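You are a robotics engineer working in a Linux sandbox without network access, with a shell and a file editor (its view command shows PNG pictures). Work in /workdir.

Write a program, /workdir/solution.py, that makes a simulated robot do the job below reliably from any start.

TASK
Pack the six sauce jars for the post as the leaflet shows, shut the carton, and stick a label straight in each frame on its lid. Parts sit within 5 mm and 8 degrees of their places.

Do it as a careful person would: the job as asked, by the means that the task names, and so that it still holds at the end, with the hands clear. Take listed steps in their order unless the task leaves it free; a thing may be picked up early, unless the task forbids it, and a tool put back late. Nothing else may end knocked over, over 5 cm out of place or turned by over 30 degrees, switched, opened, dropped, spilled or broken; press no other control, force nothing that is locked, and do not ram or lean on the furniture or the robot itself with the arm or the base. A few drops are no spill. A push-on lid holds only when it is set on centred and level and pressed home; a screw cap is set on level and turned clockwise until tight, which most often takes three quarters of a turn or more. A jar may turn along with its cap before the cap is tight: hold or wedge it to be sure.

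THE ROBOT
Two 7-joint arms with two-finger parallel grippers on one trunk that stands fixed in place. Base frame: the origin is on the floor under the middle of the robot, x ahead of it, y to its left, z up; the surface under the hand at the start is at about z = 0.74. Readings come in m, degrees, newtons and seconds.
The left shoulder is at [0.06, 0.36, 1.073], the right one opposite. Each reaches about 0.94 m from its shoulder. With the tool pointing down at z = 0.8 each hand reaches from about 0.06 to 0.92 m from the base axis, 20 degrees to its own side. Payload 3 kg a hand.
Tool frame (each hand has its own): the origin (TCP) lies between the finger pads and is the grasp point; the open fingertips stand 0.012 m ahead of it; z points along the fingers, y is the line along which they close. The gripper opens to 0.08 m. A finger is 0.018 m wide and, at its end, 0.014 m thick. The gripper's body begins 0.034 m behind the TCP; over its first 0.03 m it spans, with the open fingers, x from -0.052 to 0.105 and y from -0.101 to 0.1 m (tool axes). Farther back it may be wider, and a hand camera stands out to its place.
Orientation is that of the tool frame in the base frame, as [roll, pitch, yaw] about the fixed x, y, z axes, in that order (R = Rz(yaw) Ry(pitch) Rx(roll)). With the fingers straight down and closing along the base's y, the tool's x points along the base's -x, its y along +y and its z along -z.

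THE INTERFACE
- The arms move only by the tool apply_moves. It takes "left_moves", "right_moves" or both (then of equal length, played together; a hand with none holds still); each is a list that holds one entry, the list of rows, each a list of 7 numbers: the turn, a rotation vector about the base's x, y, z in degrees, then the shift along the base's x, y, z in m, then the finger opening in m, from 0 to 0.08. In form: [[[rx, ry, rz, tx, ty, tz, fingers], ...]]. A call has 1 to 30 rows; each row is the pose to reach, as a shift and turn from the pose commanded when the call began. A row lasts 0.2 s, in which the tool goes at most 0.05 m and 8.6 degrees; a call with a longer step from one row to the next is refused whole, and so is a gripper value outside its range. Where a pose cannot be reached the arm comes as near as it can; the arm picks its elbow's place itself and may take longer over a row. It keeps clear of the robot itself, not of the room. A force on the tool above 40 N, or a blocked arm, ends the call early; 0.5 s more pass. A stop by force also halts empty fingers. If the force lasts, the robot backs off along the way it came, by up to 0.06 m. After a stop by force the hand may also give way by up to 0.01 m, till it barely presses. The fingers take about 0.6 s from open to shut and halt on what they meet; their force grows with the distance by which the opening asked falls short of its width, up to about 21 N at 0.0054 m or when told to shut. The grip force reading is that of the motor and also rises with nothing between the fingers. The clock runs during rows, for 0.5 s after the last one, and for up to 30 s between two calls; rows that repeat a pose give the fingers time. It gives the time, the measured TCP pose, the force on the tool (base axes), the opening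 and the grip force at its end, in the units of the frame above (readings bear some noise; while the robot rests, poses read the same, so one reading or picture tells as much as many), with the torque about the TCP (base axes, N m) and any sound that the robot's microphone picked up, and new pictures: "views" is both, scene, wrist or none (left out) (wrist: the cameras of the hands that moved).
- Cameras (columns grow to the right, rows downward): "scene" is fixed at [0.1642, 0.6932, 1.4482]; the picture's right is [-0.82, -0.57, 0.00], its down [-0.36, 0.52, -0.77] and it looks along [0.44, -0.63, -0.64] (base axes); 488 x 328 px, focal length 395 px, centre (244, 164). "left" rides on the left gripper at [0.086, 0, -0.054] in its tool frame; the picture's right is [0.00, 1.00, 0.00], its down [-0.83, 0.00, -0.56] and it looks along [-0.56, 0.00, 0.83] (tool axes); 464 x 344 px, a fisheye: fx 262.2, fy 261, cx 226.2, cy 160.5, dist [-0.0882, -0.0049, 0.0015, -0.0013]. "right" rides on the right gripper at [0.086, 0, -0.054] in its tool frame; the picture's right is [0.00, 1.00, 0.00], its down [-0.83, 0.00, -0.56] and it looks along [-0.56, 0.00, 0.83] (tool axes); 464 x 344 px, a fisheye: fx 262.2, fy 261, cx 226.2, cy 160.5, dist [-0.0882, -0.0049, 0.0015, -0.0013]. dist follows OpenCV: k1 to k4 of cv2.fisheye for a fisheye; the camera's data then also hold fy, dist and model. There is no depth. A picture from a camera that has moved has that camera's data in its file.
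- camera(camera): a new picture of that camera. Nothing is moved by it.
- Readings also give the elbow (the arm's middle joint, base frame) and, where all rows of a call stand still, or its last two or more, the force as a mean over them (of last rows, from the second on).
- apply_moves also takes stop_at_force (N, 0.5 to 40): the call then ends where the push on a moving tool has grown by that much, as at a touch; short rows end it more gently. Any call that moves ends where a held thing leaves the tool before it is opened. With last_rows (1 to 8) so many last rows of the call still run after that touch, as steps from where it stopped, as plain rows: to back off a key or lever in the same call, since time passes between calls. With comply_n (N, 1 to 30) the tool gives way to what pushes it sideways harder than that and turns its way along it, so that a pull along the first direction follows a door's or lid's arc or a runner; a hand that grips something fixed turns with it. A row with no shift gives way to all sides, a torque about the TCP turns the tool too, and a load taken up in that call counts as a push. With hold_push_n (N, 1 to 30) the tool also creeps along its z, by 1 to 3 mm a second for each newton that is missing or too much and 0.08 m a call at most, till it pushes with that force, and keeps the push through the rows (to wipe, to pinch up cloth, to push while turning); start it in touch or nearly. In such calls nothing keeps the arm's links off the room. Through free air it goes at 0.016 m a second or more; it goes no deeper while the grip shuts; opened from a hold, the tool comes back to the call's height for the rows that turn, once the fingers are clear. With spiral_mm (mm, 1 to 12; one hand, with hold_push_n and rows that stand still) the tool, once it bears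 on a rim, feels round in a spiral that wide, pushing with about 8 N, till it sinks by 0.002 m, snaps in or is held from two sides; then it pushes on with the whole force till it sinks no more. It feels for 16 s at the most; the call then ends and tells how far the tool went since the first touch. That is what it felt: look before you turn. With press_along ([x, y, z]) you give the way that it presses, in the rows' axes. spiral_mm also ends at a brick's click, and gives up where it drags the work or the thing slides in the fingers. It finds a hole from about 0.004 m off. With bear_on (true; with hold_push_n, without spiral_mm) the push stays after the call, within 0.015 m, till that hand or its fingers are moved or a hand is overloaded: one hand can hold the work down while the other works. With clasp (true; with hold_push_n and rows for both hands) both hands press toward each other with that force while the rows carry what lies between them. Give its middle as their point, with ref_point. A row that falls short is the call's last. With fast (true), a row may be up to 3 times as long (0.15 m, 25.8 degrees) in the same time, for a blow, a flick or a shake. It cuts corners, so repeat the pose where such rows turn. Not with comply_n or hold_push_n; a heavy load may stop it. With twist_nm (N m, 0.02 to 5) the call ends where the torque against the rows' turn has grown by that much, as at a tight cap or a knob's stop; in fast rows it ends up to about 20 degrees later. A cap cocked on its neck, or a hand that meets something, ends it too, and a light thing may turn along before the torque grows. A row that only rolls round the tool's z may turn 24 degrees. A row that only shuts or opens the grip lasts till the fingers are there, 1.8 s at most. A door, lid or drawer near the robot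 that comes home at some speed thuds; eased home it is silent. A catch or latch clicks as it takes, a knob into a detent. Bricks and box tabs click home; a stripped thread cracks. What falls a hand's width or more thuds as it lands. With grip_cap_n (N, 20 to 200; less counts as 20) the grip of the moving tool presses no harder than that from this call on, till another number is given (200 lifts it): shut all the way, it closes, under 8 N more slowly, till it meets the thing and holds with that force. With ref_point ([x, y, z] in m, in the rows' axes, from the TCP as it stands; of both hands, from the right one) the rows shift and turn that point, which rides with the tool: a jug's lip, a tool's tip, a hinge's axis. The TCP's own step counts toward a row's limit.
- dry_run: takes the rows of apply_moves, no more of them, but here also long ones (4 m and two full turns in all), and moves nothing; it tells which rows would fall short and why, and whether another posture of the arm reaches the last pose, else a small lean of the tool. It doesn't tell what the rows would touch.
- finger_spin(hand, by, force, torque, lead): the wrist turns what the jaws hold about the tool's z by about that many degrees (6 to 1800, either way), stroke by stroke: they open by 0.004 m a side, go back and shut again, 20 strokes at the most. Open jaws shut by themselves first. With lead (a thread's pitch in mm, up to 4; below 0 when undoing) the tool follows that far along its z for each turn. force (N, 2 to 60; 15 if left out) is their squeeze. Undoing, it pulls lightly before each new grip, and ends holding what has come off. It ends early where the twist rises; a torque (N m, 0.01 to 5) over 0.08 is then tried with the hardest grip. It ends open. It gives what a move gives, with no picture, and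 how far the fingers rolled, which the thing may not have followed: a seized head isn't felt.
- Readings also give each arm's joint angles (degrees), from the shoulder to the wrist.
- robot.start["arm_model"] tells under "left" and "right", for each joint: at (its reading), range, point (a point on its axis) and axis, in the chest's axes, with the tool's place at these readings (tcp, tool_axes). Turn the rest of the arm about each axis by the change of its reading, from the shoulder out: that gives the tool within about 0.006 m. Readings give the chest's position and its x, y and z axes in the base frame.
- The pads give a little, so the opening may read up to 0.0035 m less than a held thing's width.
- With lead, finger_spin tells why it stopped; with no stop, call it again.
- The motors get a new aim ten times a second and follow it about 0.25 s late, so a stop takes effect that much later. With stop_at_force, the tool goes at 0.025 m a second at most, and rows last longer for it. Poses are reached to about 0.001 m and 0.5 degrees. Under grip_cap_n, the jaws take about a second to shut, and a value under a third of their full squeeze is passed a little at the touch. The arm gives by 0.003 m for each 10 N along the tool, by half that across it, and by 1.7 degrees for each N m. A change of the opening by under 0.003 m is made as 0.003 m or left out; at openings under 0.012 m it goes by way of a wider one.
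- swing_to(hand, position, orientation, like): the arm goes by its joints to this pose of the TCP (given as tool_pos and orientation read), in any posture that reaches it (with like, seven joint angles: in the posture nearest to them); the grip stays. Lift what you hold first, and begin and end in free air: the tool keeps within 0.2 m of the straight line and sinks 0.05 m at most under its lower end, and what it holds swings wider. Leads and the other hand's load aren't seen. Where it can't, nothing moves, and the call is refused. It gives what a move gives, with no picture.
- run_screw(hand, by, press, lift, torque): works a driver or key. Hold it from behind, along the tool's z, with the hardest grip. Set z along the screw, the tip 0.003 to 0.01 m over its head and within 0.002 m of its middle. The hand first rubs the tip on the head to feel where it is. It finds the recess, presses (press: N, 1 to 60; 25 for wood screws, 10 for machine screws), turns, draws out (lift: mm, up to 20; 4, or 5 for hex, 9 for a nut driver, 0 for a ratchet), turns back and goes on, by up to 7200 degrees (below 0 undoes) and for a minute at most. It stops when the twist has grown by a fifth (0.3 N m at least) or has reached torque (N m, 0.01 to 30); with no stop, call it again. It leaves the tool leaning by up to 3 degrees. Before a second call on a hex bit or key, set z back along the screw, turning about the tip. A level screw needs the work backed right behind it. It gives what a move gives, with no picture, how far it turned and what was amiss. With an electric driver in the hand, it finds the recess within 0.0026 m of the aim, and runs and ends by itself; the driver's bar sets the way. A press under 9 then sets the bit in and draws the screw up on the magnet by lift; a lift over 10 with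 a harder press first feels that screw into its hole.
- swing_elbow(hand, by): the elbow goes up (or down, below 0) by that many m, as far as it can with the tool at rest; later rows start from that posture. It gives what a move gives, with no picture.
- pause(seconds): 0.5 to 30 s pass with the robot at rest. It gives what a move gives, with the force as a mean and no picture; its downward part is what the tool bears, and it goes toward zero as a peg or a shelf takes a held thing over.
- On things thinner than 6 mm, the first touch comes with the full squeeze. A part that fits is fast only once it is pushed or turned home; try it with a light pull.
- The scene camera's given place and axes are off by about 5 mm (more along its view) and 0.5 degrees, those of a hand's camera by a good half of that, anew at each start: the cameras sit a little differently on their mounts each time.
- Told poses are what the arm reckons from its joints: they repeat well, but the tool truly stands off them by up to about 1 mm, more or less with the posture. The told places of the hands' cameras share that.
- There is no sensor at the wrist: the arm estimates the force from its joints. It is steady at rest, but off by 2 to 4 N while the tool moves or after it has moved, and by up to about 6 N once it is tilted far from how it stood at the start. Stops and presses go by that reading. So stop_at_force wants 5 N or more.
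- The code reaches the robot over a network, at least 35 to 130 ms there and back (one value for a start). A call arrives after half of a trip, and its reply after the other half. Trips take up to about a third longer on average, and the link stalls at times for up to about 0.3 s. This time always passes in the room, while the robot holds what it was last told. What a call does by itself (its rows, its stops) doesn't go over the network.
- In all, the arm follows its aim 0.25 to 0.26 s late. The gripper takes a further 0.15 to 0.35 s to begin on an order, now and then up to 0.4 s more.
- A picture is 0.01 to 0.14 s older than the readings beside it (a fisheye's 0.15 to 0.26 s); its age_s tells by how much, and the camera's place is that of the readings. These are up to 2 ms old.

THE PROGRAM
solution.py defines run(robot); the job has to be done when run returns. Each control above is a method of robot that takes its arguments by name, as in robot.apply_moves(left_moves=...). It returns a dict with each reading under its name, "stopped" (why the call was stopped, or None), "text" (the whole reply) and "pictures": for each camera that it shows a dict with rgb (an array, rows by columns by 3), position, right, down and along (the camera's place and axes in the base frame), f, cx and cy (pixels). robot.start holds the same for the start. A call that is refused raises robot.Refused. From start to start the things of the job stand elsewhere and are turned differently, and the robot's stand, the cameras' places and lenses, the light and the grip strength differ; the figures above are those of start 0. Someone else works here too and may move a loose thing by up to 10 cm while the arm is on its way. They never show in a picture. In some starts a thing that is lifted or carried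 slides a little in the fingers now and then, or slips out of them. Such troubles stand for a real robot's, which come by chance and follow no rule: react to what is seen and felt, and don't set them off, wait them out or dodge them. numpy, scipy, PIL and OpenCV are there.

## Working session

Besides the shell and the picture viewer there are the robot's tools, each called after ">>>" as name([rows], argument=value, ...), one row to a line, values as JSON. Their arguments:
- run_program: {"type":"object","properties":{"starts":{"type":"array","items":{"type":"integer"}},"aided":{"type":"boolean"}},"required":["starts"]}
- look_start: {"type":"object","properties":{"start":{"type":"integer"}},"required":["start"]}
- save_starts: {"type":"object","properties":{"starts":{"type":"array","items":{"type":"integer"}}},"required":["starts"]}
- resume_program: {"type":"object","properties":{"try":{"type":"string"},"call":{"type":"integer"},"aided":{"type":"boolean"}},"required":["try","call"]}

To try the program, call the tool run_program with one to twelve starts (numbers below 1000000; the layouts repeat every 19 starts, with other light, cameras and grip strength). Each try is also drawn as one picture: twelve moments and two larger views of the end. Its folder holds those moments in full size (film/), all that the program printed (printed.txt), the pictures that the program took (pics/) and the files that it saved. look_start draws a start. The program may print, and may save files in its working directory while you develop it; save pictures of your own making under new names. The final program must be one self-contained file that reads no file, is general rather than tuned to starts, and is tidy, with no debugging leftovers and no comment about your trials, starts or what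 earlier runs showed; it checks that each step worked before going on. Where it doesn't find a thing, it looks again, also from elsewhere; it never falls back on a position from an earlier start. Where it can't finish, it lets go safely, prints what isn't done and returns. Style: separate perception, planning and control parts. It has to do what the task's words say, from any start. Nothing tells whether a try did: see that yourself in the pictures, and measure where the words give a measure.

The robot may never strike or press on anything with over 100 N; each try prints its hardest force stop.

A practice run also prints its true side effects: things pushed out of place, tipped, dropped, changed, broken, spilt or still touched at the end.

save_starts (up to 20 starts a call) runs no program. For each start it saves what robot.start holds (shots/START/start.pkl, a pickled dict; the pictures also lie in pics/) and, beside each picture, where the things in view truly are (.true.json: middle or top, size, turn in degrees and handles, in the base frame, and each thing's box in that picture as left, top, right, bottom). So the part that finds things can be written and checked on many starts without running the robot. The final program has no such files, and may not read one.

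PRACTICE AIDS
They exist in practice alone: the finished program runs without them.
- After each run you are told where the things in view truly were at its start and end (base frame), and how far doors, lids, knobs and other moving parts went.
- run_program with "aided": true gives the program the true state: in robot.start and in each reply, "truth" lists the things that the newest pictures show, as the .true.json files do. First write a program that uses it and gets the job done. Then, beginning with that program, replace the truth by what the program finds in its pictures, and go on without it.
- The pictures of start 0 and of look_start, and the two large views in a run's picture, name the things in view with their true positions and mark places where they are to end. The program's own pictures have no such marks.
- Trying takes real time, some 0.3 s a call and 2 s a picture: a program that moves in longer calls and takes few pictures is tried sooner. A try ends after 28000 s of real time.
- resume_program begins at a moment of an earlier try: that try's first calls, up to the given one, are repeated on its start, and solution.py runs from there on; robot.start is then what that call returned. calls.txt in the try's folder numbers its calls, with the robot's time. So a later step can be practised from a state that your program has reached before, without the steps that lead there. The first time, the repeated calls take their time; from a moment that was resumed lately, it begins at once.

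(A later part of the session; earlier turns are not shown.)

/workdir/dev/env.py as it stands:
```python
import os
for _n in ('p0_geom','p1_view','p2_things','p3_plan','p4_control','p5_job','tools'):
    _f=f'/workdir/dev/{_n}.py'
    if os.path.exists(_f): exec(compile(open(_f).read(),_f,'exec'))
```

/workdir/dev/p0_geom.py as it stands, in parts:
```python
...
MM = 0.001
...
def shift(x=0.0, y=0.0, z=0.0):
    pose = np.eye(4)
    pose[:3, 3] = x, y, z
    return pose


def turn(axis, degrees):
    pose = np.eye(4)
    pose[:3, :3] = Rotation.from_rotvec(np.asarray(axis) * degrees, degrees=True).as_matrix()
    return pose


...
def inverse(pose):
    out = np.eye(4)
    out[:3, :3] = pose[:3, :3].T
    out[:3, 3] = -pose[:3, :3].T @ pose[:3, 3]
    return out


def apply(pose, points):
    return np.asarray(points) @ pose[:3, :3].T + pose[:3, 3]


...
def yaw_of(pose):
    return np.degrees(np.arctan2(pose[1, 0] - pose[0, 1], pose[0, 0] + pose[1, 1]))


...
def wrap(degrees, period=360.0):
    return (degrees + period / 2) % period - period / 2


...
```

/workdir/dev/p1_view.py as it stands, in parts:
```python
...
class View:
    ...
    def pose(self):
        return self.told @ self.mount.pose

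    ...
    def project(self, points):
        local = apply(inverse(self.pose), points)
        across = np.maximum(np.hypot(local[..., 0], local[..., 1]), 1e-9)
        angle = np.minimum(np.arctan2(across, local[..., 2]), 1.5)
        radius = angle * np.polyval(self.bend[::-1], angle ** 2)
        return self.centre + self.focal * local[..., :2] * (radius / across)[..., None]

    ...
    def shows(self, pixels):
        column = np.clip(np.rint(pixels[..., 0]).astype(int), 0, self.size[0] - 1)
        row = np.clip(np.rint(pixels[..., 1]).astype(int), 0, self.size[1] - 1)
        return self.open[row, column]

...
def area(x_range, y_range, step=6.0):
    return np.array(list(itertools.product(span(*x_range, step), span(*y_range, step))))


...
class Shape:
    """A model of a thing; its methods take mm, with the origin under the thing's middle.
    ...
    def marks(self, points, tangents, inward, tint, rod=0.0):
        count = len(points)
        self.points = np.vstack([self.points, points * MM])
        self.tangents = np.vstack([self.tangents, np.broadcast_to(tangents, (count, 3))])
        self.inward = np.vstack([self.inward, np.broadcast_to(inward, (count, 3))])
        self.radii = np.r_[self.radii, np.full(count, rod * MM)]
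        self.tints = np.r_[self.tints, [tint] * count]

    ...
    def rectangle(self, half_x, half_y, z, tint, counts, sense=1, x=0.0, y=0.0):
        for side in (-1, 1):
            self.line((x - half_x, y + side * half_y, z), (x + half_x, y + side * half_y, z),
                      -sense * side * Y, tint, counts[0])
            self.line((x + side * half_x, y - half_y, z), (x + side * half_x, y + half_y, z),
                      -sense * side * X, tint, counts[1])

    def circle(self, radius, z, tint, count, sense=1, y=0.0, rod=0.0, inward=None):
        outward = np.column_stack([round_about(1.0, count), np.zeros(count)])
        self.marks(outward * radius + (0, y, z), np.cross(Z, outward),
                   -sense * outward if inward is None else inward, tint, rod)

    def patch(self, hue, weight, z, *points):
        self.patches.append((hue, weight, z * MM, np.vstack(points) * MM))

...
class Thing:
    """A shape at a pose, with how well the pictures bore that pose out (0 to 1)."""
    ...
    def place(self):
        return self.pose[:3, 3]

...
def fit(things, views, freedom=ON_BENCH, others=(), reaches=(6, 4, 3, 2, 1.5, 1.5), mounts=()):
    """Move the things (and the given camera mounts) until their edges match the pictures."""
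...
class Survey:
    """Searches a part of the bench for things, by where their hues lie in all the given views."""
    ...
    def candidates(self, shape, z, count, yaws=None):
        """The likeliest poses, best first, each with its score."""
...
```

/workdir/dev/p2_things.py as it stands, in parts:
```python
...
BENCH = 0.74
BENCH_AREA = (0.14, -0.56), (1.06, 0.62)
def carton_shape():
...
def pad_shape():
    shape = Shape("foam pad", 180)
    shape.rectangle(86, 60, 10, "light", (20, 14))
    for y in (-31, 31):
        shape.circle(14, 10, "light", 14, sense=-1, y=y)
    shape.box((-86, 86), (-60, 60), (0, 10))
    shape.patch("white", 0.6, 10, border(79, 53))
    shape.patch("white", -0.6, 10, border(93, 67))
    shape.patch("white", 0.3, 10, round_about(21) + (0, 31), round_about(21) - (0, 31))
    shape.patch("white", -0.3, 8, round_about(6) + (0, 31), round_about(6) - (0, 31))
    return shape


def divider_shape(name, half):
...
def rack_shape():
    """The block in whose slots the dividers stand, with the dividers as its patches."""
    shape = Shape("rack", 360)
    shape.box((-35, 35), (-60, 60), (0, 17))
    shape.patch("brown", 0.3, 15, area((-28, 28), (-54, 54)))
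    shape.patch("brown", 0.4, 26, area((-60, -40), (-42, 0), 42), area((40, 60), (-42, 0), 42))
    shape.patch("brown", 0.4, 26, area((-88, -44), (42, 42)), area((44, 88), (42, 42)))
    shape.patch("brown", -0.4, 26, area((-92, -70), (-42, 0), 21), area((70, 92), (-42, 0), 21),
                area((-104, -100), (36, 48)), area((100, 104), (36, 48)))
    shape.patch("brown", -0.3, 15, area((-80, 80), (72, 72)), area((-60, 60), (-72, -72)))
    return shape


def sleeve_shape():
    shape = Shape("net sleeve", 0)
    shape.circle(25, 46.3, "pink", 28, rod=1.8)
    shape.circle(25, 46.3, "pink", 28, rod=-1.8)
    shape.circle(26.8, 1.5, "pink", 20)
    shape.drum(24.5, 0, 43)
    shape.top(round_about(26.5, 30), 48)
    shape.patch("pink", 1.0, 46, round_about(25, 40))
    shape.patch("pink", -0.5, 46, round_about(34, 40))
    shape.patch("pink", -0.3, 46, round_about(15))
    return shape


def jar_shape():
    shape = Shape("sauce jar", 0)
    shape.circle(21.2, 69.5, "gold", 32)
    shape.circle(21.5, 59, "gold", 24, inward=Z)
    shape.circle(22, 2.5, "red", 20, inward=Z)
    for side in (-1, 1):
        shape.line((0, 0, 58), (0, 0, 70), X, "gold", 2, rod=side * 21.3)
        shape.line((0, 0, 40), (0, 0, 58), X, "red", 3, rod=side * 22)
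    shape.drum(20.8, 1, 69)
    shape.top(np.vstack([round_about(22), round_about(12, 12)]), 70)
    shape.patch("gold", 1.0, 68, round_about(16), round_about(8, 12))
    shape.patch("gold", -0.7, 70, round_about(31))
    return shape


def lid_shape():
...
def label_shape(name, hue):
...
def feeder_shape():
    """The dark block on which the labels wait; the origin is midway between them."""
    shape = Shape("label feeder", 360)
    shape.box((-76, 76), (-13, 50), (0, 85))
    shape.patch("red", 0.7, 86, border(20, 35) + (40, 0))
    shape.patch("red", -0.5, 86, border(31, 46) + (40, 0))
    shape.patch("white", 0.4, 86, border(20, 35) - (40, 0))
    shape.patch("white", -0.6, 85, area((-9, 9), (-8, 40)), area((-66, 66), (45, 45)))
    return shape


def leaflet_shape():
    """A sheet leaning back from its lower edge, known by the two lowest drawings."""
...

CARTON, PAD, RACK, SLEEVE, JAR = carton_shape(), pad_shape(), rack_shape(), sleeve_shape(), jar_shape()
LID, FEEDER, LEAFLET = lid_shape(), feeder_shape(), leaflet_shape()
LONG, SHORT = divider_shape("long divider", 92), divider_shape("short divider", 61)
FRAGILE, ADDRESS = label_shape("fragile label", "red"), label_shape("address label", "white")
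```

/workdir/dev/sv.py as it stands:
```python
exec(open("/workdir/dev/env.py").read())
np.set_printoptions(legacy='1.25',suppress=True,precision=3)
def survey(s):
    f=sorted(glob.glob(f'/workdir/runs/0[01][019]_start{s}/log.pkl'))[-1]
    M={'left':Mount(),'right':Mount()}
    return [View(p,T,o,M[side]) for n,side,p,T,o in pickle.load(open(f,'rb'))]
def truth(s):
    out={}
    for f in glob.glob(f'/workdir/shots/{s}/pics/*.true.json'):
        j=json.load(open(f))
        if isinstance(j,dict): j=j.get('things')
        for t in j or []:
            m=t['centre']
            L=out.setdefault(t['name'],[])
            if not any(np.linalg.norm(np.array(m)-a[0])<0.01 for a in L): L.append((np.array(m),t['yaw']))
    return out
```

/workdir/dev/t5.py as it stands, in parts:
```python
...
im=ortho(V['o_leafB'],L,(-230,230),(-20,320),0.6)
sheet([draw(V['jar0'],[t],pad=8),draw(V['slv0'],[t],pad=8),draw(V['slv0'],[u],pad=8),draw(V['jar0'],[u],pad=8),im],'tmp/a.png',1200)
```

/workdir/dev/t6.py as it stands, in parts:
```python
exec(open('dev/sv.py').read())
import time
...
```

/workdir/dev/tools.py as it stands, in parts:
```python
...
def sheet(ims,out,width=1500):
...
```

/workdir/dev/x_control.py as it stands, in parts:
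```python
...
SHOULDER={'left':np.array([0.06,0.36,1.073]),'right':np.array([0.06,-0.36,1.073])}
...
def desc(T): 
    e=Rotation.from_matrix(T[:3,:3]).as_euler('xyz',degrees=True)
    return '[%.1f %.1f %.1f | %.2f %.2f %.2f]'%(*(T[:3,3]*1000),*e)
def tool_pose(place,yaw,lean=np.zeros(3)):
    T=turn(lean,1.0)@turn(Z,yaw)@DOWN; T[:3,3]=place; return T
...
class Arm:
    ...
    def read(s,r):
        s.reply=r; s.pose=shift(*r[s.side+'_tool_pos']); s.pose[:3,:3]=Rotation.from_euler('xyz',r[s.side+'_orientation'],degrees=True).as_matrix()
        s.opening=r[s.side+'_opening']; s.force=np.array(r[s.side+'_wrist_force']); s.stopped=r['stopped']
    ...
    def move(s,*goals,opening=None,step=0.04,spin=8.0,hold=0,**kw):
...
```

```bash
cd /workdir; python3 - <<'E'
s=open('dev/p2_things.py').read()
s=s.replace('''shape.patch("brown", -0.4, 26, area((-92''','''shape.patch("brown", -0.6, 26, area((-92''').replace('''shape.patch("brown", -0.3, 15, area((-80''','''shape.patch("brown", -0.5, 15, area((-80''')
open('dev/p2_things.py','w').write(s)
E
cat > dev/t7.py <<'E'
exec(open('dev/sv.py').read())
import time
out={}
for s in map(int,sys.argv[1:]):
    V=survey(s); T=truth(s); t0=time.time(); S=Survey(V,*BENCH_AREA); line=f'{s:2d}'; W={}
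    def inside(p,th,m): 
        q=apply(inverse(th.pose),p); return (np.abs(q[:2])<np.abs(th.shape.tops[:,:2]).max(0)+m).all()
    for sh,n,yaws in ((LID,1,None),(CARTON,1,None),(PAD,1,None),(RACK,1,None),(FEEDER,1,None),(LEAFLET,1,np.arange(-135,-44,3.)),(SLEEVE,6,None),(JAR,6,None)):
        c=[(sc,p) for sc,p in S.candidates(sh,BENCH,n+8,yaws) if not any(inside(p[:3,3],t,0.02) for k in ('lid','carton') for t in W.get(k,[]))]
        W[sh.name]=[Thing(sh,p) for sc,p in c[:n]]
        if sh is RACK: line+=' rack %.2f %.2f'%(c[0][0],c[1][0])
    r=W['rack'][0].pose; f=W['label feeder'][0].pose
    W['long divider']=[Thing(LONG,r@shift(0,.042,.007))]; W['short divider']=[Thing(SHORT,r@shift(0,y,.007)) for y in (0,-.042)]
    W['fragile label']=[Thing(FRAGILE,f@shift(.04,0,.086))]; W['address label']=[Thing(ADDRESS,f@shift(-.04,0,.086))]
    al=[t for v in W.values() for t in v]
    for k,ts in W.items():
        if not len(ts[0].shape.points): continue
        for t in ts: fit([t],V[2:],others=al,reaches=(5,3,2,1.5))
        tn={'carton':'jar carton','lid':'carton lid'}.get(k,k); e=[]
        for c,yaw in T.get(tn,[]):
            t=min(ts,key=lambda t:np.linalg.norm(t.place[:2]-c[:2])); e.append((np.linalg.norm(t.place[:2]-c[:2])*1000,abs(wrap(yaw_of(t.pose)-yaw,180)) if t.shape.period else 0))
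        line+=' | %s %.2f'%(k[:5],min(t.support for t in ts))+(' %.0f/%.0f'%tuple(np.max(e,0)) if e else '')
    print(line,'%.0fs'%(time.time()-t0)); out[s]={k:[t.pose for t in v] for k,v in W.items()}
pickle.dump(out,open('tmp/world%s.pkl'%sys.argv[1],'wb'))
E
(python3 dev/t7.py 0 1 2 3 4 5 6 7 8 9 > tmp/o1.txt &  python3 dev/t7.py 10 11 12 13 14 15 16 17 18 > tmp/o2.txt; wait); cat tmp/o1.txt tmp/o2.txt
cat > dev/t8.py <<'E'
exec(open('dev/sv.py').read())
W={**pickle.load(open('tmp/world0.pkl','rb')),**pickle.load(open('tmp/world10.pkl','rb'))}
SH={s.name:s for s in (CARTON,PAD,RACK,SLEEVE,JAR,LID,FEEDER,LEAFLET,LONG,SHORT,FRAGILE,ADDRESS)}
COL={'carton':(40,90,150),'lid':(60,140,200),'foam pad':(255,255,255),'net sleeve':(200,120,255),'sauce jar':(0,220,255),'leaflet':(110,110,110),'fragile label':(0,0,255),'address label':(255,255,255),'label feeder':(120,60,20)}
ims=[];strips=[]
for s in range(19):
    im=np.zeros((320,380,3),np.uint8)
    for k,ps in W[s].items():
        for p in ps:
            for q in apply(p,SH[k].tops): cv2.circle(im,(int((0.62-q[1])/0.0031),int((1.14-q[0])/0.0031)),1,COL.get(k,(80,200,120)),-1)
    cv2.putText(im,str(s),(5,16),0,0.55,(0,255,255),2); cv2.rectangle(im,(0,0),(379,319),(90,90,90)); ims.append(im)
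    V=survey(s); L=W[s]['lid'][0]; L=L if abs(wrap(yaw_of(L)+90))<90 else L@turn(Z,180)
    def orth(v,T,xr,yr,res):
        g=np.stack([*np.meshgrid(np.arange(*xr,res)*MM,np.arange(yr[1],yr[0],-res)*MM)],-1); g=np.dstack([g,0*g[...,0]])
        px=v.project(apply(T,g)).astype(np.float32); o=cv2.remap(v.rgb,px,None,cv2.INTER_CUBIC); return np.clip(o*220/np.percentile(o,98),0,255).astype(np.uint8)[...,::-1]
    a=orth(V[2],L@shift(0,-.069,0)@turn(X,90),(-100,100),(0,70),1.0)
    P=W[s]['leaflet'][0]@turn(X,60); v=max(V,key=lambda v:v.shows(v.project(apply(P,np.c_[area((50,150),(15,85))*MM,np.zeros(len(area((50,150),(15,85))))]))).mean()-np.linalg.norm(v.eye-P[:3,3])*.3)
    b=orth(v,P,(35,165),(5,96),1.3)
    strips.append(np.hstack([a[:70],b[:70]]))
    print(s,'feeder',desc(W[s]['fragile label'][0]),'lid',desc(L))
sheet(ims+strips,'tmp/a.png',1900)
E
python3 dev/t8.py
```

```text
 0 rack 0.60 0.42 | lid 0.66 | carto 0.40 1/0 | foam  0.41 3/0 | net s 0.38 5/0 | sauce 0.38 4/0 | long  0.56 3/0 | short 0.73 3/0 | fragi 0.80 | addre 0.94 9s
 1 rack 0.58 0.43 | lid 0.79 | carto 0.68 2/0 | foam  0.76 2/0 | net s 0.61 3/0 | sauce 0.59 5/0 | long  0.67 2/0 | short 0.76 2/0 | fragi 0.72 | addre 1.00 9s
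 2 rack 0.58 0.28 | lid 0.42 | carto 0.35 2/0 | foam  0.62 1/0 | net s 0.31 7/0 | sauce 0.30 4/0 | long  0.52 1/0 | short 0.44 1/1 | fragi 0.38 | addre 0.66 9s
 3 rack 0.58 0.44 | lid 0.89 | carto 0.88 4/1 | foam  1.00 4/0 | net s 0.70 4/0 | sauce 0.77 4/0 | long  0.96 5/0 | short 0.88 4/0 | fragi 0.92 | addre 0.97 11s
 4 rack 0.66 0.39 | lid 0.84 | carto 0.48 1/0 | foam  0.77 1/0 | net s 0.59 1/0 | sauce 0.55 2/0 | long  0.48 3/0 | short 0.46 10/0 | fragi 0.69 | addre 0.88 11s
 5 rack 0.59 0.27 | lid 0.74 | carto 0.41 1/0 | foam  0.47 1/0 | net s 0.57 2/0 | sauce 0.38 2/0 | long  0.84 3/0 | short 0.95 7/0 | fragi 0.58 | addre 0.81 11s
 6 rack 0.54 0.43 | lid 0.67 | carto 0.48 2/0 | foam  0.40 1/0 | net s 0.43 2/0 | sauce 0.46 2/0 | long  0.51 4/0 | short 0.20 3/2 | fragi 0.77 | addre 0.79 11s
 7 rack 0.46 0.42 | lid 0.93 | carto 0.85 1/0 | foam  0.95 0/0 | net s 0.78 1/0 | sauce 0.63 1/0 | long  0.88 2/1 | short 0.80 3/0 | fragi 0.94 | addre 0.97 10s
 8 rack 0.67 0.31 | lid 0.60 | carto 0.69 2/0 | foam  0.60 1/0 | net s 0.51 2/0 | sauce 0.54 2/0 | long  0.63 1/0 | short 0.82 1/0 | fragi 0.90 | addre 0.78 11s
10 rack 0.63 0.44 | lid 0.89 | carto 0.87 2/0 | foam  1.00 3/0 | net s 0.70 2/0 | sauce 0.69 4/0 | long  0.95 2/0 | short 0.96 3/0 | fragi 0.75 | addre 0.99 9s
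11 rack 0.57 0.40 | lid 0.47 | carto 0.61 4/0 | foam  0.46 7/0 | net s 0.46 7/0 | sauce 0.40 6/0 | long  0.44 7/0 | short 0.36 10/1 | fragi 0.50 | addre 0.65 9s
12 rack 0.66 0.43 | lid 0.65 | carto 0.55 2/0 | foam  0.66 3/1 | net s 0.59 3/0 | sauce 0.51 3/0 | long  0.79 2/0 | short 0.76 2/1 | fragi 0.86 | addre 0.81 9s
13 rack 0.53 0.44 | lid 0.83 | carto 0.78 1/0 | foam  0.91 2/0 | net s 0.55 2/0 | sauce 0.48 1/0 | long  0.93 2/0 | short 0.93 2/0 | fragi 0.57 | addre 1.00 10sTraceback (most recent call last):
  File "/workdir/dev/t7.py", line 11, in <module>
    if sh is RACK: line+=' rack %.2f %.2f'%(c[0][0],c[1][0])
                                                    ~^^^
IndexError: list index out of range
Traceback (most recent call last):
  File "/workdir/dev/t7.py", line 11, in <module>
    if sh is RACK: line+=' rack %.2f %.2f'%(c[0][0],c[1][0])
                                                    ~^^^
IndexError: list index out of range
Traceback (most recent call last):
  File "/workdir/dev/t8.py", line 2, in <module>
    W={**pickle.load(open('tmp/world0.pkl','rb')),**pickle.load(open('tmp/world10.pkl','rb'))}
                     ~~~~^^^^^^^^^^^^^^^^^^^^^^^
FileNotFoundError: [Errno 2] No such file or directory: 'tmp/world0.pkl'
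```

```bash
cd /workdir; python3 - <<'E'
s=open('dev/p1_view.py').read()
s=s.replace('''    def patch(self, hue''','''    def include(self, other, offset):
        """Take over the marks of another shape."""
        for index in range(len(other.points)):
            self.marks(other.points[[index]] / MM + offset, other.tangents[index], other.inward[index],
                       other.tints[index], other.radii[index] / MM)

    def patch(self, hue''')
open('dev/p1_view.py','w').write(s)
s=open('dev/p2_things.py').read()
s=s.replace('''    """The block in whose slots the dividers stand, with the dividers as its patches."""
    shape = Shape("rack", 360)
''','''    """The block in whose slots the dividers stand; it is known by them."""
    shape = Shape("rack", 360)
    for divider, offset in RACK_SLOTS:
        shape.include(divider, offset)
''')
s=s.replace('''    shape = Shape("label feeder", 360)
''','''    shape = Shape("label feeder", 360)
    for label, offset in FEEDER_SPOTS:
        shape.include(label, offset)
''')
a=s.index('CARTON, PAD, RACK')
s=s[:a]+'''LONG, SHORT = divider_shape("long divider", 92), divider_shape("short divider", 61)
FRAGILE, ADDRESS = label_shape("fragile label", "red"), label_shape("address label", "white")
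RACK_SLOTS = (LONG, (0, 42, 7)), (SHORT, (0, 0, 7)), (SHORT, (0, -42, 7))
FEEDER_SPOTS = (FRAGILE, (40, 0, 86)), (ADDRESS, (-40, 0, 86))
CARTON, PAD, SLEEVE, JAR, LID = carton_shape(), pad_shape(), sleeve_shape(), jar_shape(), lid_shape()
RACK, FEEDER, LEAFLET = rack_shape(), feeder_shape(), leaflet_shape()
'''
open('dev/p2_things.py','w').write(s)
E
cat > dev/t7.py <<'E'
exec(open('dev/sv.py').read())
import time
out={}
for s in map(int,sys.argv[1:]):
    V=survey(s); T=truth(s); t0=time.time(); S=Survey(V,*BENCH_AREA); line=f'{s:2d}'; W={}
    def inside(p,th,m): 
        q=apply(inverse(th.pose),p); return (np.abs(q[:2])<np.abs(th.shape.tops[:,:2]).max(0)+m).all()
    for sh,n,yaws in ((LID,1,None),(CARTON,1,None),(PAD,1,None),(RACK,1,None),(FEEDER,1,None),(LEAFLET,1,np.arange(-135,-44,3.)),(SLEEVE,6,None),(JAR,6,None)):
        c=[(sc,p) for sc,p in S.candidates(sh,BENCH,n+30,yaws) if not any(inside(p[:3,3],t,0.02) for k in ('lid','carton') for t in W.get(k,[]))]
        W[sh.name]=[Thing(sh,p) for sc,p in c[:n]]
        if sh is PAD:
            fit([W[k][0] for k in ('lid','carton','foam pad')],V,mounts=[V[0].mount,V[1].mount]); S=Survey(V,*BENCH_AREA)
        if sh is RACK: 
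            t=Thing(sh,c[1][1]); fit([t],V[2:],reaches=(5,3,2,1.5))
            line+=' rack %.2f %.2f/%.2f'%(c[0][0],c[1][0],t.support)+str(t.place[:2].round(2))
    al=[t for v in W.values() for t in v]
    for k,ts in W.items():
        if not len(ts[0].shape.points): continue
        for t in ts: fit([t],V[2:],others=al,reaches=(5,3,2,1.5))
        tn={'carton':'jar carton','lid':'carton lid','rack':'short divider'}.get(k,k); e=[]
        for c,yaw in T.get(tn,[])[:1 if k=='rack' else 9]:
            t=min(ts,key=lambda t:np.linalg.norm(t.place[:2]-c[:2])); e.append((np.linalg.norm(t.place[:2]-c[:2])*1000,abs(wrap(yaw_of(t.pose)-yaw,t.shape.period)) if t.shape.period else 0))
        line+=' | %s %.2f'%(k[:5],min(t.support for t in ts))+(' %.0f/%.0f'%tuple(np.max(e,0)) if e else '')
    r=W['rack'][0].pose; f=W['label feeder'][0].pose
    W['long divider']=[Thing(LONG,r@shift(0,.042,.007))]; W['short divider']=[Thing(SHORT,r@shift(0,y,.007)) for y in (0,-.042)]
    W['fragile label']=[Thing(FRAGILE,f@shift(.04,0,.086))]; W['address label']=[Thing(ADDRESS,f@shift(-.04,0,.086))]
    print(line); out[s]={k:[t.pose for t in v] for k,v in W.items()}
pickle.dump(out,open('tmp/world%s.pkl'%sys.argv[1],'wb'))
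E
export OMP_NUM_THREADS=1; (python3 dev/t7.py 0 1 2 3 4 5 6 7 8 9 > tmp/o1.txt &  python3 dev/t7.py 10 11 12 13 14 15 16 17 18 > tmp/o2.txt; wait); cat tmp/o1.txt tmp/o2.txt; python3 dev/t8.py
```

```text
 0 rack 0.60 0.42/0.29[0.6  0.59] | lid 0.95 | carto 0.93 1/0 | foam  1.00 1/0 | rack 0.93 0/0 | label 1.00 | net s 0.92 1/0 | sauce 0.65 1/0
 1 rack 0.60 0.43/0.23[0.65 0.59] | lid 0.90 | carto 0.87 2/0 | foam  1.00 1/0 | rack 0.93 2/0 | label 0.91 | net s 0.86 2/0 | sauce 0.78 2/0
 2 rack 0.59 0.47/0.32[0.49 0.33] | lid 0.94 | carto 0.94 1/0 | foam  1.00 0/0 | rack 0.91 0/0 | label 1.00 | net s 0.72 1/0 | sauce 0.81 1/0
 3 rack 0.59 0.44/0.24[0.6  0.61] | lid 0.89 | carto 0.90 1/0 | foam  1.00 1/0 | rack 0.94 1/0 | label 0.99 | net s 0.74 2/0 | sauce 0.81 2/0
 4 rack 0.70 0.45/0.20[0.43 0.23] | lid 0.93 | carto 0.91 1/0 | foam  1.00 0/0 | rack 0.93 1/0 | label 1.00 | net s 0.74 2/0 | sauce 0.71 2/0
 5 rack 0.55 0.26/0.19[0.96 0.03] | lid 0.94 | carto 0.91 1/0 | foam  1.00 1/0 | rack 0.92 1/0 | label 0.98 | net s 0.73 2/0 | sauce 0.79 2/0
 6 rack 0.54 0.43/0.24[0.53 0.54] | lid 0.88 | carto 0.85 1/0 | foam  1.00 0/0 | rack 0.90 1/0 | label 0.96 | net s 0.70 1/0 | sauce 0.74 1/0
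 7 rack 0.45 0.43/0.67[0.37 0.32] | lid 0.95 | carto 0.94 2/0 | foam  1.00 2/0 | rack 0.70 29/180 | label 1.00 | net s 0.88 3/0 | sauce 0.70 3/0
 8 rack 0.67 0.31/0.23[ 0.92 -0.05] | lid 0.86 | carto 0.90 1/0 | foam  1.00 1/0 | rack 0.92 1/0 | label 0.99 | net s 0.89 1/0 | sauce 0.74 1/0
 9 rack 0.77 0.25/0.23[ 0.76 -0.1 ] | lid 0.87 | carto 0.88 2/0 | foam  1.00 2/0 | rack 0.94 2/0 | label 0.96 | net s 0.85 2/0 | sauce 0.78 3/0
10 rack 0.63 0.44/0.25[0.55 0.62] | lid 0.91 | carto 0.92 2/0 | foam  1.00 3/0 | rack 0.93 2/0 | label 0.86 | net s 0.82 3/0 | sauce 0.78 3/0
11 rack 0.58 0.41/0.28[0.63 0.53] | lid 0.94 | carto 0.90 2/0 | foam  1.00 3/0 | rack 0.93 2/0 | label 1.00 | net s 0.86 4/0 | sauce 0.81 4/0
12 rack 0.67 0.43/0.39[0.58 0.53] | lid 0.84 | carto 0.87 4/0 | foam  1.00 5/0 | rack 0.90 5/1 | label 0.95 | net s 0.69 5/0 | sauce 0.71 4/0
13 rack 0.57 0.44/0.29[0.54 0.61] | lid 0.90 | carto 0.91 2/0 | foam  1.00 2/0 | rack 0.91 1/0 | label 0.72 | net s 0.73 2/0 | sauce 0.80 2/0
14 rack 0.52 0.41/0.37[0.45 0.59] | lid 0.89 | carto 0.93 2/0 | foam  1.00 2/0 | rack 0.89 2/0 | label 1.00 | net s 0.86 3/0 | sauce 0.76 3/0
15 rack 0.68 0.29/0.21[0.53 0.28] | lid 0.92 | carto 0.91 2/0 | foam  1.00 2/0 | rack 0.93 2/0 | label 0.81 | net s 0.75 3/0 | sauce 0.80 3/0
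16 rack 0.67 0.30/0.17[0.51 0.34] | lid 0.89 | carto 0.91 0/0 | foam  1.00 1/0 | rack 0.95 0/0 | label 0.77 | net s 0.89 1/0 | sauce 0.75 1/0
17 rack 0.66 0.41/0.36[0.55 0.59] | lid 0.87 | carto 0.92 2/0 | foam  1.00 2/0 | rack 0.91 1/0 | label 1.00 | net s 0.87 2/0 | sauce 0.80 3/0
18 rack 0.63 0.43/0.19[0.65 0.62] | lid 0.85 | carto 0.89 1/1 | foam  1.00 1/0 | rack 0.93 2/0 | label 0.99 | net s 0.75 1/0 | sauce 0.77 1/0
0 feeder [805.4 314.4 826.0 | 0.00 0.00 -86.65] lid [658.4 279.5 740.0 | 0.00 0.00 -98.13]
1 feeder [943.1 242.0 826.0 | 0.00 -0.00 -92.01] lid [688.7 215.9 740.0 | 0.00 -0.00 -86.63]
2 feeder [852.0 344.6 826.0 | 0.00 0.00 -106.14] lid [661.3 355.8 740.0 | 0.00 0.00 -91.57]
3 feeder [808.9 338.9 826.0 | 0.00 0.00 -83.76] lid [670.8 299.4 740.0 | 0.00 0.00 -91.73]
4 feeder [828.7 223.1 826.0 | 0.00 -0.00 -69.55] lid [607.7 335.4 740.0 | -0.00 0.00 -89.79]
5 feeder [684.9 419.6 826.0 | 0.00 0.00 -117.48] lid [526.7 362.7 740.0 | 0.00 0.00 -104.29]
6 feeder [780.0 189.2 826.0 | 0.00 0.00 -84.35] lid [621.2 222.9 740.0 | 0.00 0.00 -89.12]
7 feeder [767.5 425.8 826.0 | 0.00 0.00 -90.38] lid [572.5 397.3 740.0 | -0.00 0.00 -108.95]
8 feeder [924.9 354.3 826.0 | 0.00 0.00 -70.28] lid [685.3 339.1 740.0 | 0.00 0.00 -98.62]
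9 feeder [798.7 395.2 826.0 | 0.00 0.00 -123.35] lid [634.3 429.2 740.0 | 0.00 0.00 -92.79]
10 feeder [863.4 269.6 826.0 | 0.00 -0.00 -78.11] lid [633.8 360.8 740.0 | 0.00 0.00 -82.42]
11 feeder [862.9 241.2 826.0 | 0.00 0.00 -106.12] lid [713.7 240.1 740.0 | 0.00 -0.00 -98.46]
12 feeder [852.1 172.1 826.0 | 0.00 -0.00 -61.15] lid [658.8 185.8 740.0 | 0.00 0.00 -100.82]
13 feeder [892.1 273.5 826.0 | 0.00 -0.00 -68.31] lid [604.5 330.4 740.0 | 0.00 0.00 -65.05]
14 feeder [757.2 220.4 826.0 | 0.00 0.00 -96.70] lid [576.0 280.6 740.0 | 0.00 0.00 -67.60]
15 feeder [857.9 362.9 826.0 | 0.00 0.00 -97.40] lid [619.9 348.0 740.0 | 0.00 0.00 -84.56]
16 feeder [855.8 316.3 826.0 | 0.00 -0.00 -85.54] lid [603.3 359.2 740.0 | 0.00 0.00 -96.39]
17 feeder [725.8 305.0 826.0 | 0.00 0.00 -87.09] lid [588.3 255.0 740.0 | 0.00 0.00 -90.70]
18 feeder [877.9 345.0 826.0 | 0.00 0.00 -81.83] lid [716.1 284.5 740.0 | 0.00 -0.00 -88.63]
```

View /workdir/tmp/a.png

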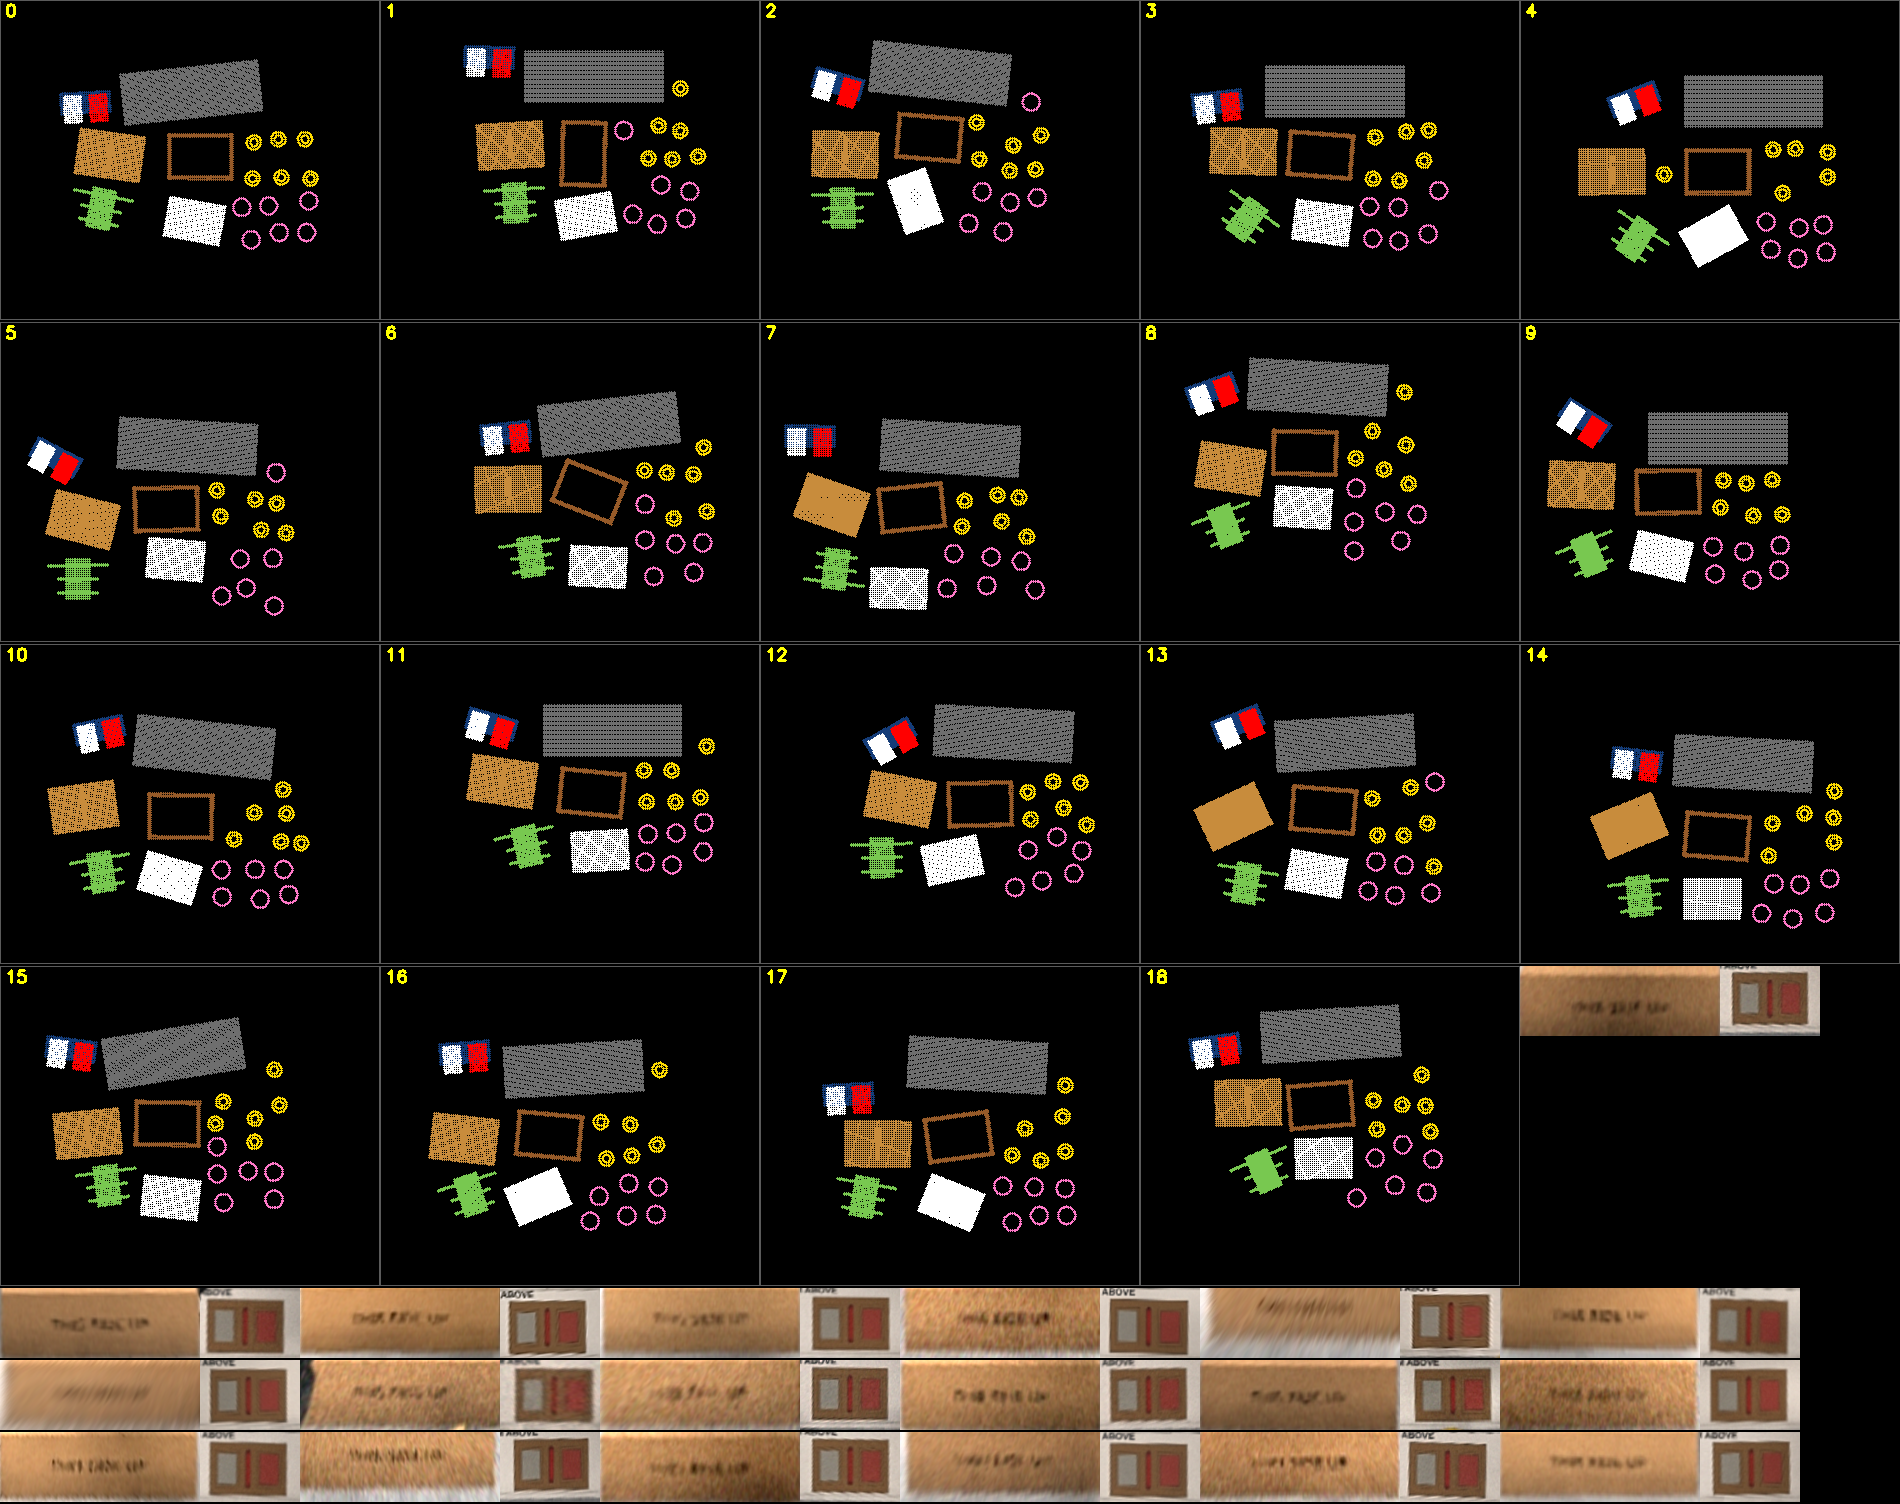

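```bash
cd /workdir; cat > dev/e8.py <<'E'
def run(robot):
    np.set_printoptions(suppress=True,precision=2)
    R=Arm(robot,'right'); S=SHOULDER['right']; out=[]
    def dry(*Ts):
        rows=[[*map(float,Rotation.from_matrix(T[:3,:3]@R.pose[:3,:3].T).as_rotvec(degrees=True)),*map(float,T[:3,3]-R.pose[:3,3]),0.08] for T in Ts]
        return robot.dry_run(right_moves=[rows])
    R.move(tool_pose([0.45,-0.25,0.93],20),hold=2)
    first=True
    for az in (35,0):
      for d in (0.18,0.21,0.24,0.28,0.78,0.80,0.82):
        for z in (0.79,0.90):
            p=S+d*np.array([np.cos(np.radians(az)),np.sin(np.radians(az)),0]); p[2]=z
            r=dry(tool_pose([p[0],p[1],0.92],az),tool_pose(p,az))
            if first: print({k:v for k,v in r.items() if k!='pictures'}); first=False
            if az==35 or d<0.3: print(az,d,z,r['text'][:230].replace('\n',' '))
    for d in (0.26,0.22):
      for yaw in (35,100,-30):
        p=S+d*np.array([np.cos(np.radians(35)),np.sin(np.radians(35)),0]); p[2]=0.9
        R.move(tool_pose(p,yaw),hold=3); print(R.reply['right_joint angles'])
        p[2]=0.84; R.move(tool_pose(p,yaw),hold=3); print(R.reply['right_joint angles'])
    R.move(tool_pose([0.45,-0.25,0.93],20),hold=2); print(R.reply['right_joint angles']); print(R.reply['text'])
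E
cat dev/p0_geom.py dev/p1_view.py dev/x_control.py dev/e8.py > solution.py
```

```text
(no output)
```

>>> resume_program(try="runs/010_start0", call=2, aided=true)

```text
start 0: the program ran to its end; ended at 33 s after 42 calls; force stops 0; side effects: none; picture: runs/012_start0/film.png
truly, at the start (base frame, m): jar carton middle [0.654, -0.001, 0.763], turned -90.0 degrees; foam pad middle [0.455, 0.018, 0.745], turned -100.0 degrees; long divider middle [0.535, 0.299, 0.764], turned -101.0 degrees; short divider middle [0.493, 0.307, 0.764], turned -101.0 degrees; short divider middle [0.452, 0.315, 0.764], turned -101.0 degrees; net sleeve middle [0.396, -0.159, 0.764], turned 85.0 degrees; sauce jar middle [0.586, -0.164, 0.775], turned -130.0 degrees; net sleeve middle [0.418, -0.246, 0.764], turned 107.0 degrees; sauce jar middle [0.59, -0.252, 0.775], turned -111.0 degrees; net sleeve middle [0.418, -0.33, 0.764], turned 124.0 degrees; sauce jar middle [0.586, -0.343, 0.775], turned -97.0 degrees; net sleeve middle [0.497, -0.129, 0.764], turned 118.0 degrees; sauce jar middle [0.698, -0.167, 0.775], turned -67.0 degrees; net sleeve middle [0.501, -0.212, 0.764], turned 170.0 degrees; sauce jar middle [0.708, -0.243, 0.775], turned -36.0 degrees; net sleeve middle [0.516, -0.337, 0.764], turned -172.0 degrees
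truly, at the end (base frame, m): jar carton middle [0.654, -0.001, 0.763], turned -90.0 degrees; foam pad middle [0.455, 0.018, 0.745], turned -100.0 degrees; long divider middle [0.535, 0.299, 0.764], turned -101.0 degrees; short divider middle [0.493, 0.307, 0.764], turned -101.0 degrees; short divider middle [0.452, 0.315, 0.764], turned -101.0 degrees; net sleeve middle [0.396, -0.159, 0.764], turned 85.0 degrees; sauce jar middle [0.586, -0.164, 0.775], turned -130.0 degrees; net sleeve middle [0.418, -0.246, 0.764], turned 107.0 degrees; sauce jar middle [0.59, -0.252, 0.775], turned -111.0 degrees; net sleeve middle [0.418, -0.33, 0.764], turned 124.0 degrees; sauce jar middle [0.586, -0.343, 0.775], turned -97.0 degrees; net sleeve middle [0.497, -0.129, 0.764], turned 118.0 degrees; sauce jar middle [0.698, -0.167, 0.775], turned -67.0 degrees; net sleeve middle [0.501, -0.212, 0.764], turned 170.0 degrees; sauce jar middle [0.708, -0.243, 0.775], turned -36.0 degrees; net sleeve middle [0.516, -0.337, 0.764], turned -172.0 degrees
66.00] err [ 30.   20.9 -52.7] [ -0.3   0.5 114. ] F [-1.3 -2.   0.7] T [0.12, -0.19, -0.13] op 0.0799 gf 0.1 stop None ['right hand out of reach, approached as far as the arm can: row 1 (row 1: joint 4 at its end (1 is at the shoulder); short by 0.003 m and 3.0 degrees)']
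[-21.8, -78.5, 91.8, 173.8, 90.3, 78.7, -1.4]
t29.7 right [269.2 -213.2 847.2 | -179.50 -0.60 173.40] err [29.  20.6  7.2] [ -0.2   0.9 106.6] F [ 0.3 -2.2  0.7] T [0.11, -0.05, -0.11] op 0.0799 gf 0.1 stop None ['right hand out of reach, approached as far as the arm can: row 2 (row 2: joint 4 at its end (1 is at the shoulder); short by 0.004 m and 8.0 degrees)']
[-21.8, -77.9, 91.8, 173.7, 89.8, 78.3, -8.7]
t30.5 right [269.2 -213.4 849.1 | -179.50 -0.60 172.40] err [ 29.   20.4 -50.9] [  0.6   0.5 -22.4] F [ 0.2 -1.5 -0.1] T [0.1, -0.08, -0.18] op 0.0799 gf 0.2 stop None ['right hand out of reach, approached as far as the arm can: row 1 (row 1: joint 4 at its end (1 is at the shoulder); short by 0.014 m and 5.0 degrees)']
[-21.6, -80.6, 91.9, 173.8, 90.3, 81.0, -7.6]
t31.2 right [268.4 -213.8 849.0 | -179.50 -0.60 171.40] err [28.2 20.   9. ] [  0.6   0.5 -21.4] F [ 0.1 -1.   0. ] T [-0.01, -0.14, -0.08] op 0.0799 gf 0.0 stop None ['right hand out of reach, approached as far as the arm can: row 1 (row 1: joint 4 at its end (1 is at the shoulder); short by 0.012 m and 7.0 degrees)']
[-21.4, -80.5, 91.9, 174.0, 90.3, 80.9, -6.5]
t33.4 right [450.5 -250.6 930.3 | -179.90 -0.40 -160.00] err [ 0.5 -0.6  0.3] [ 0.1  0.4 -0. ] F [-1.2  0.4 -0.3] T [-0.17, -0.21, -0.01] op 0.0799 gf 0.1 stop None []
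[-67.2, -76.5, 80.9, 147.1, 74.7, 83.7, -54.5]
t: 33.4
left_tool_pos: [0.7197, 0.3399, 1.0499]
left_orientation: [179.8, -0.1, -179.8]
left_wrist_force: [-0.6, 0.4, -1.0]
left_mean force: [-0.69, 0.48, -1.05]
left_wrist_torque: [-0.02, 0.05, -0.11]
left_opening: 0.0799
left_gripper_force: 0.0
left_joint angles: [7.7, 20.7, -6.8, 93.7, 2.4, 65.9, 0.5]
left_elbow: [0.2481, 0.345, 1.34]
right_tool_pos: [0.4505, -0.2506, 0.9303]
right_orientation: [-179.9, -0.4, -160.0]
right_wrist_force: [-1.2, 0.4, -0.3]
right_mean force: [-0.56, 0.38, 0.28]
right_wrist_torque: [-0.17, -0.21, -0.01]
right_opening: 0.0799
right_gripper_force: 0.1
right_joint angles: [-67.2, -76.5, 80.9, 147.1, 74.7, 83.7, -54.5]
right_elbow: [0.0169, -0.048, 1.1599]
right joints allow a turn about the tool's z of: [170.0, -160.0]
chest position: [-0.0001, 0.0001, 1.0731]
chest axes: [[1.0, 0.0, 0.0], [0.0, 1.0, 0.0], [0.0, 0.0, 1.0]]
```

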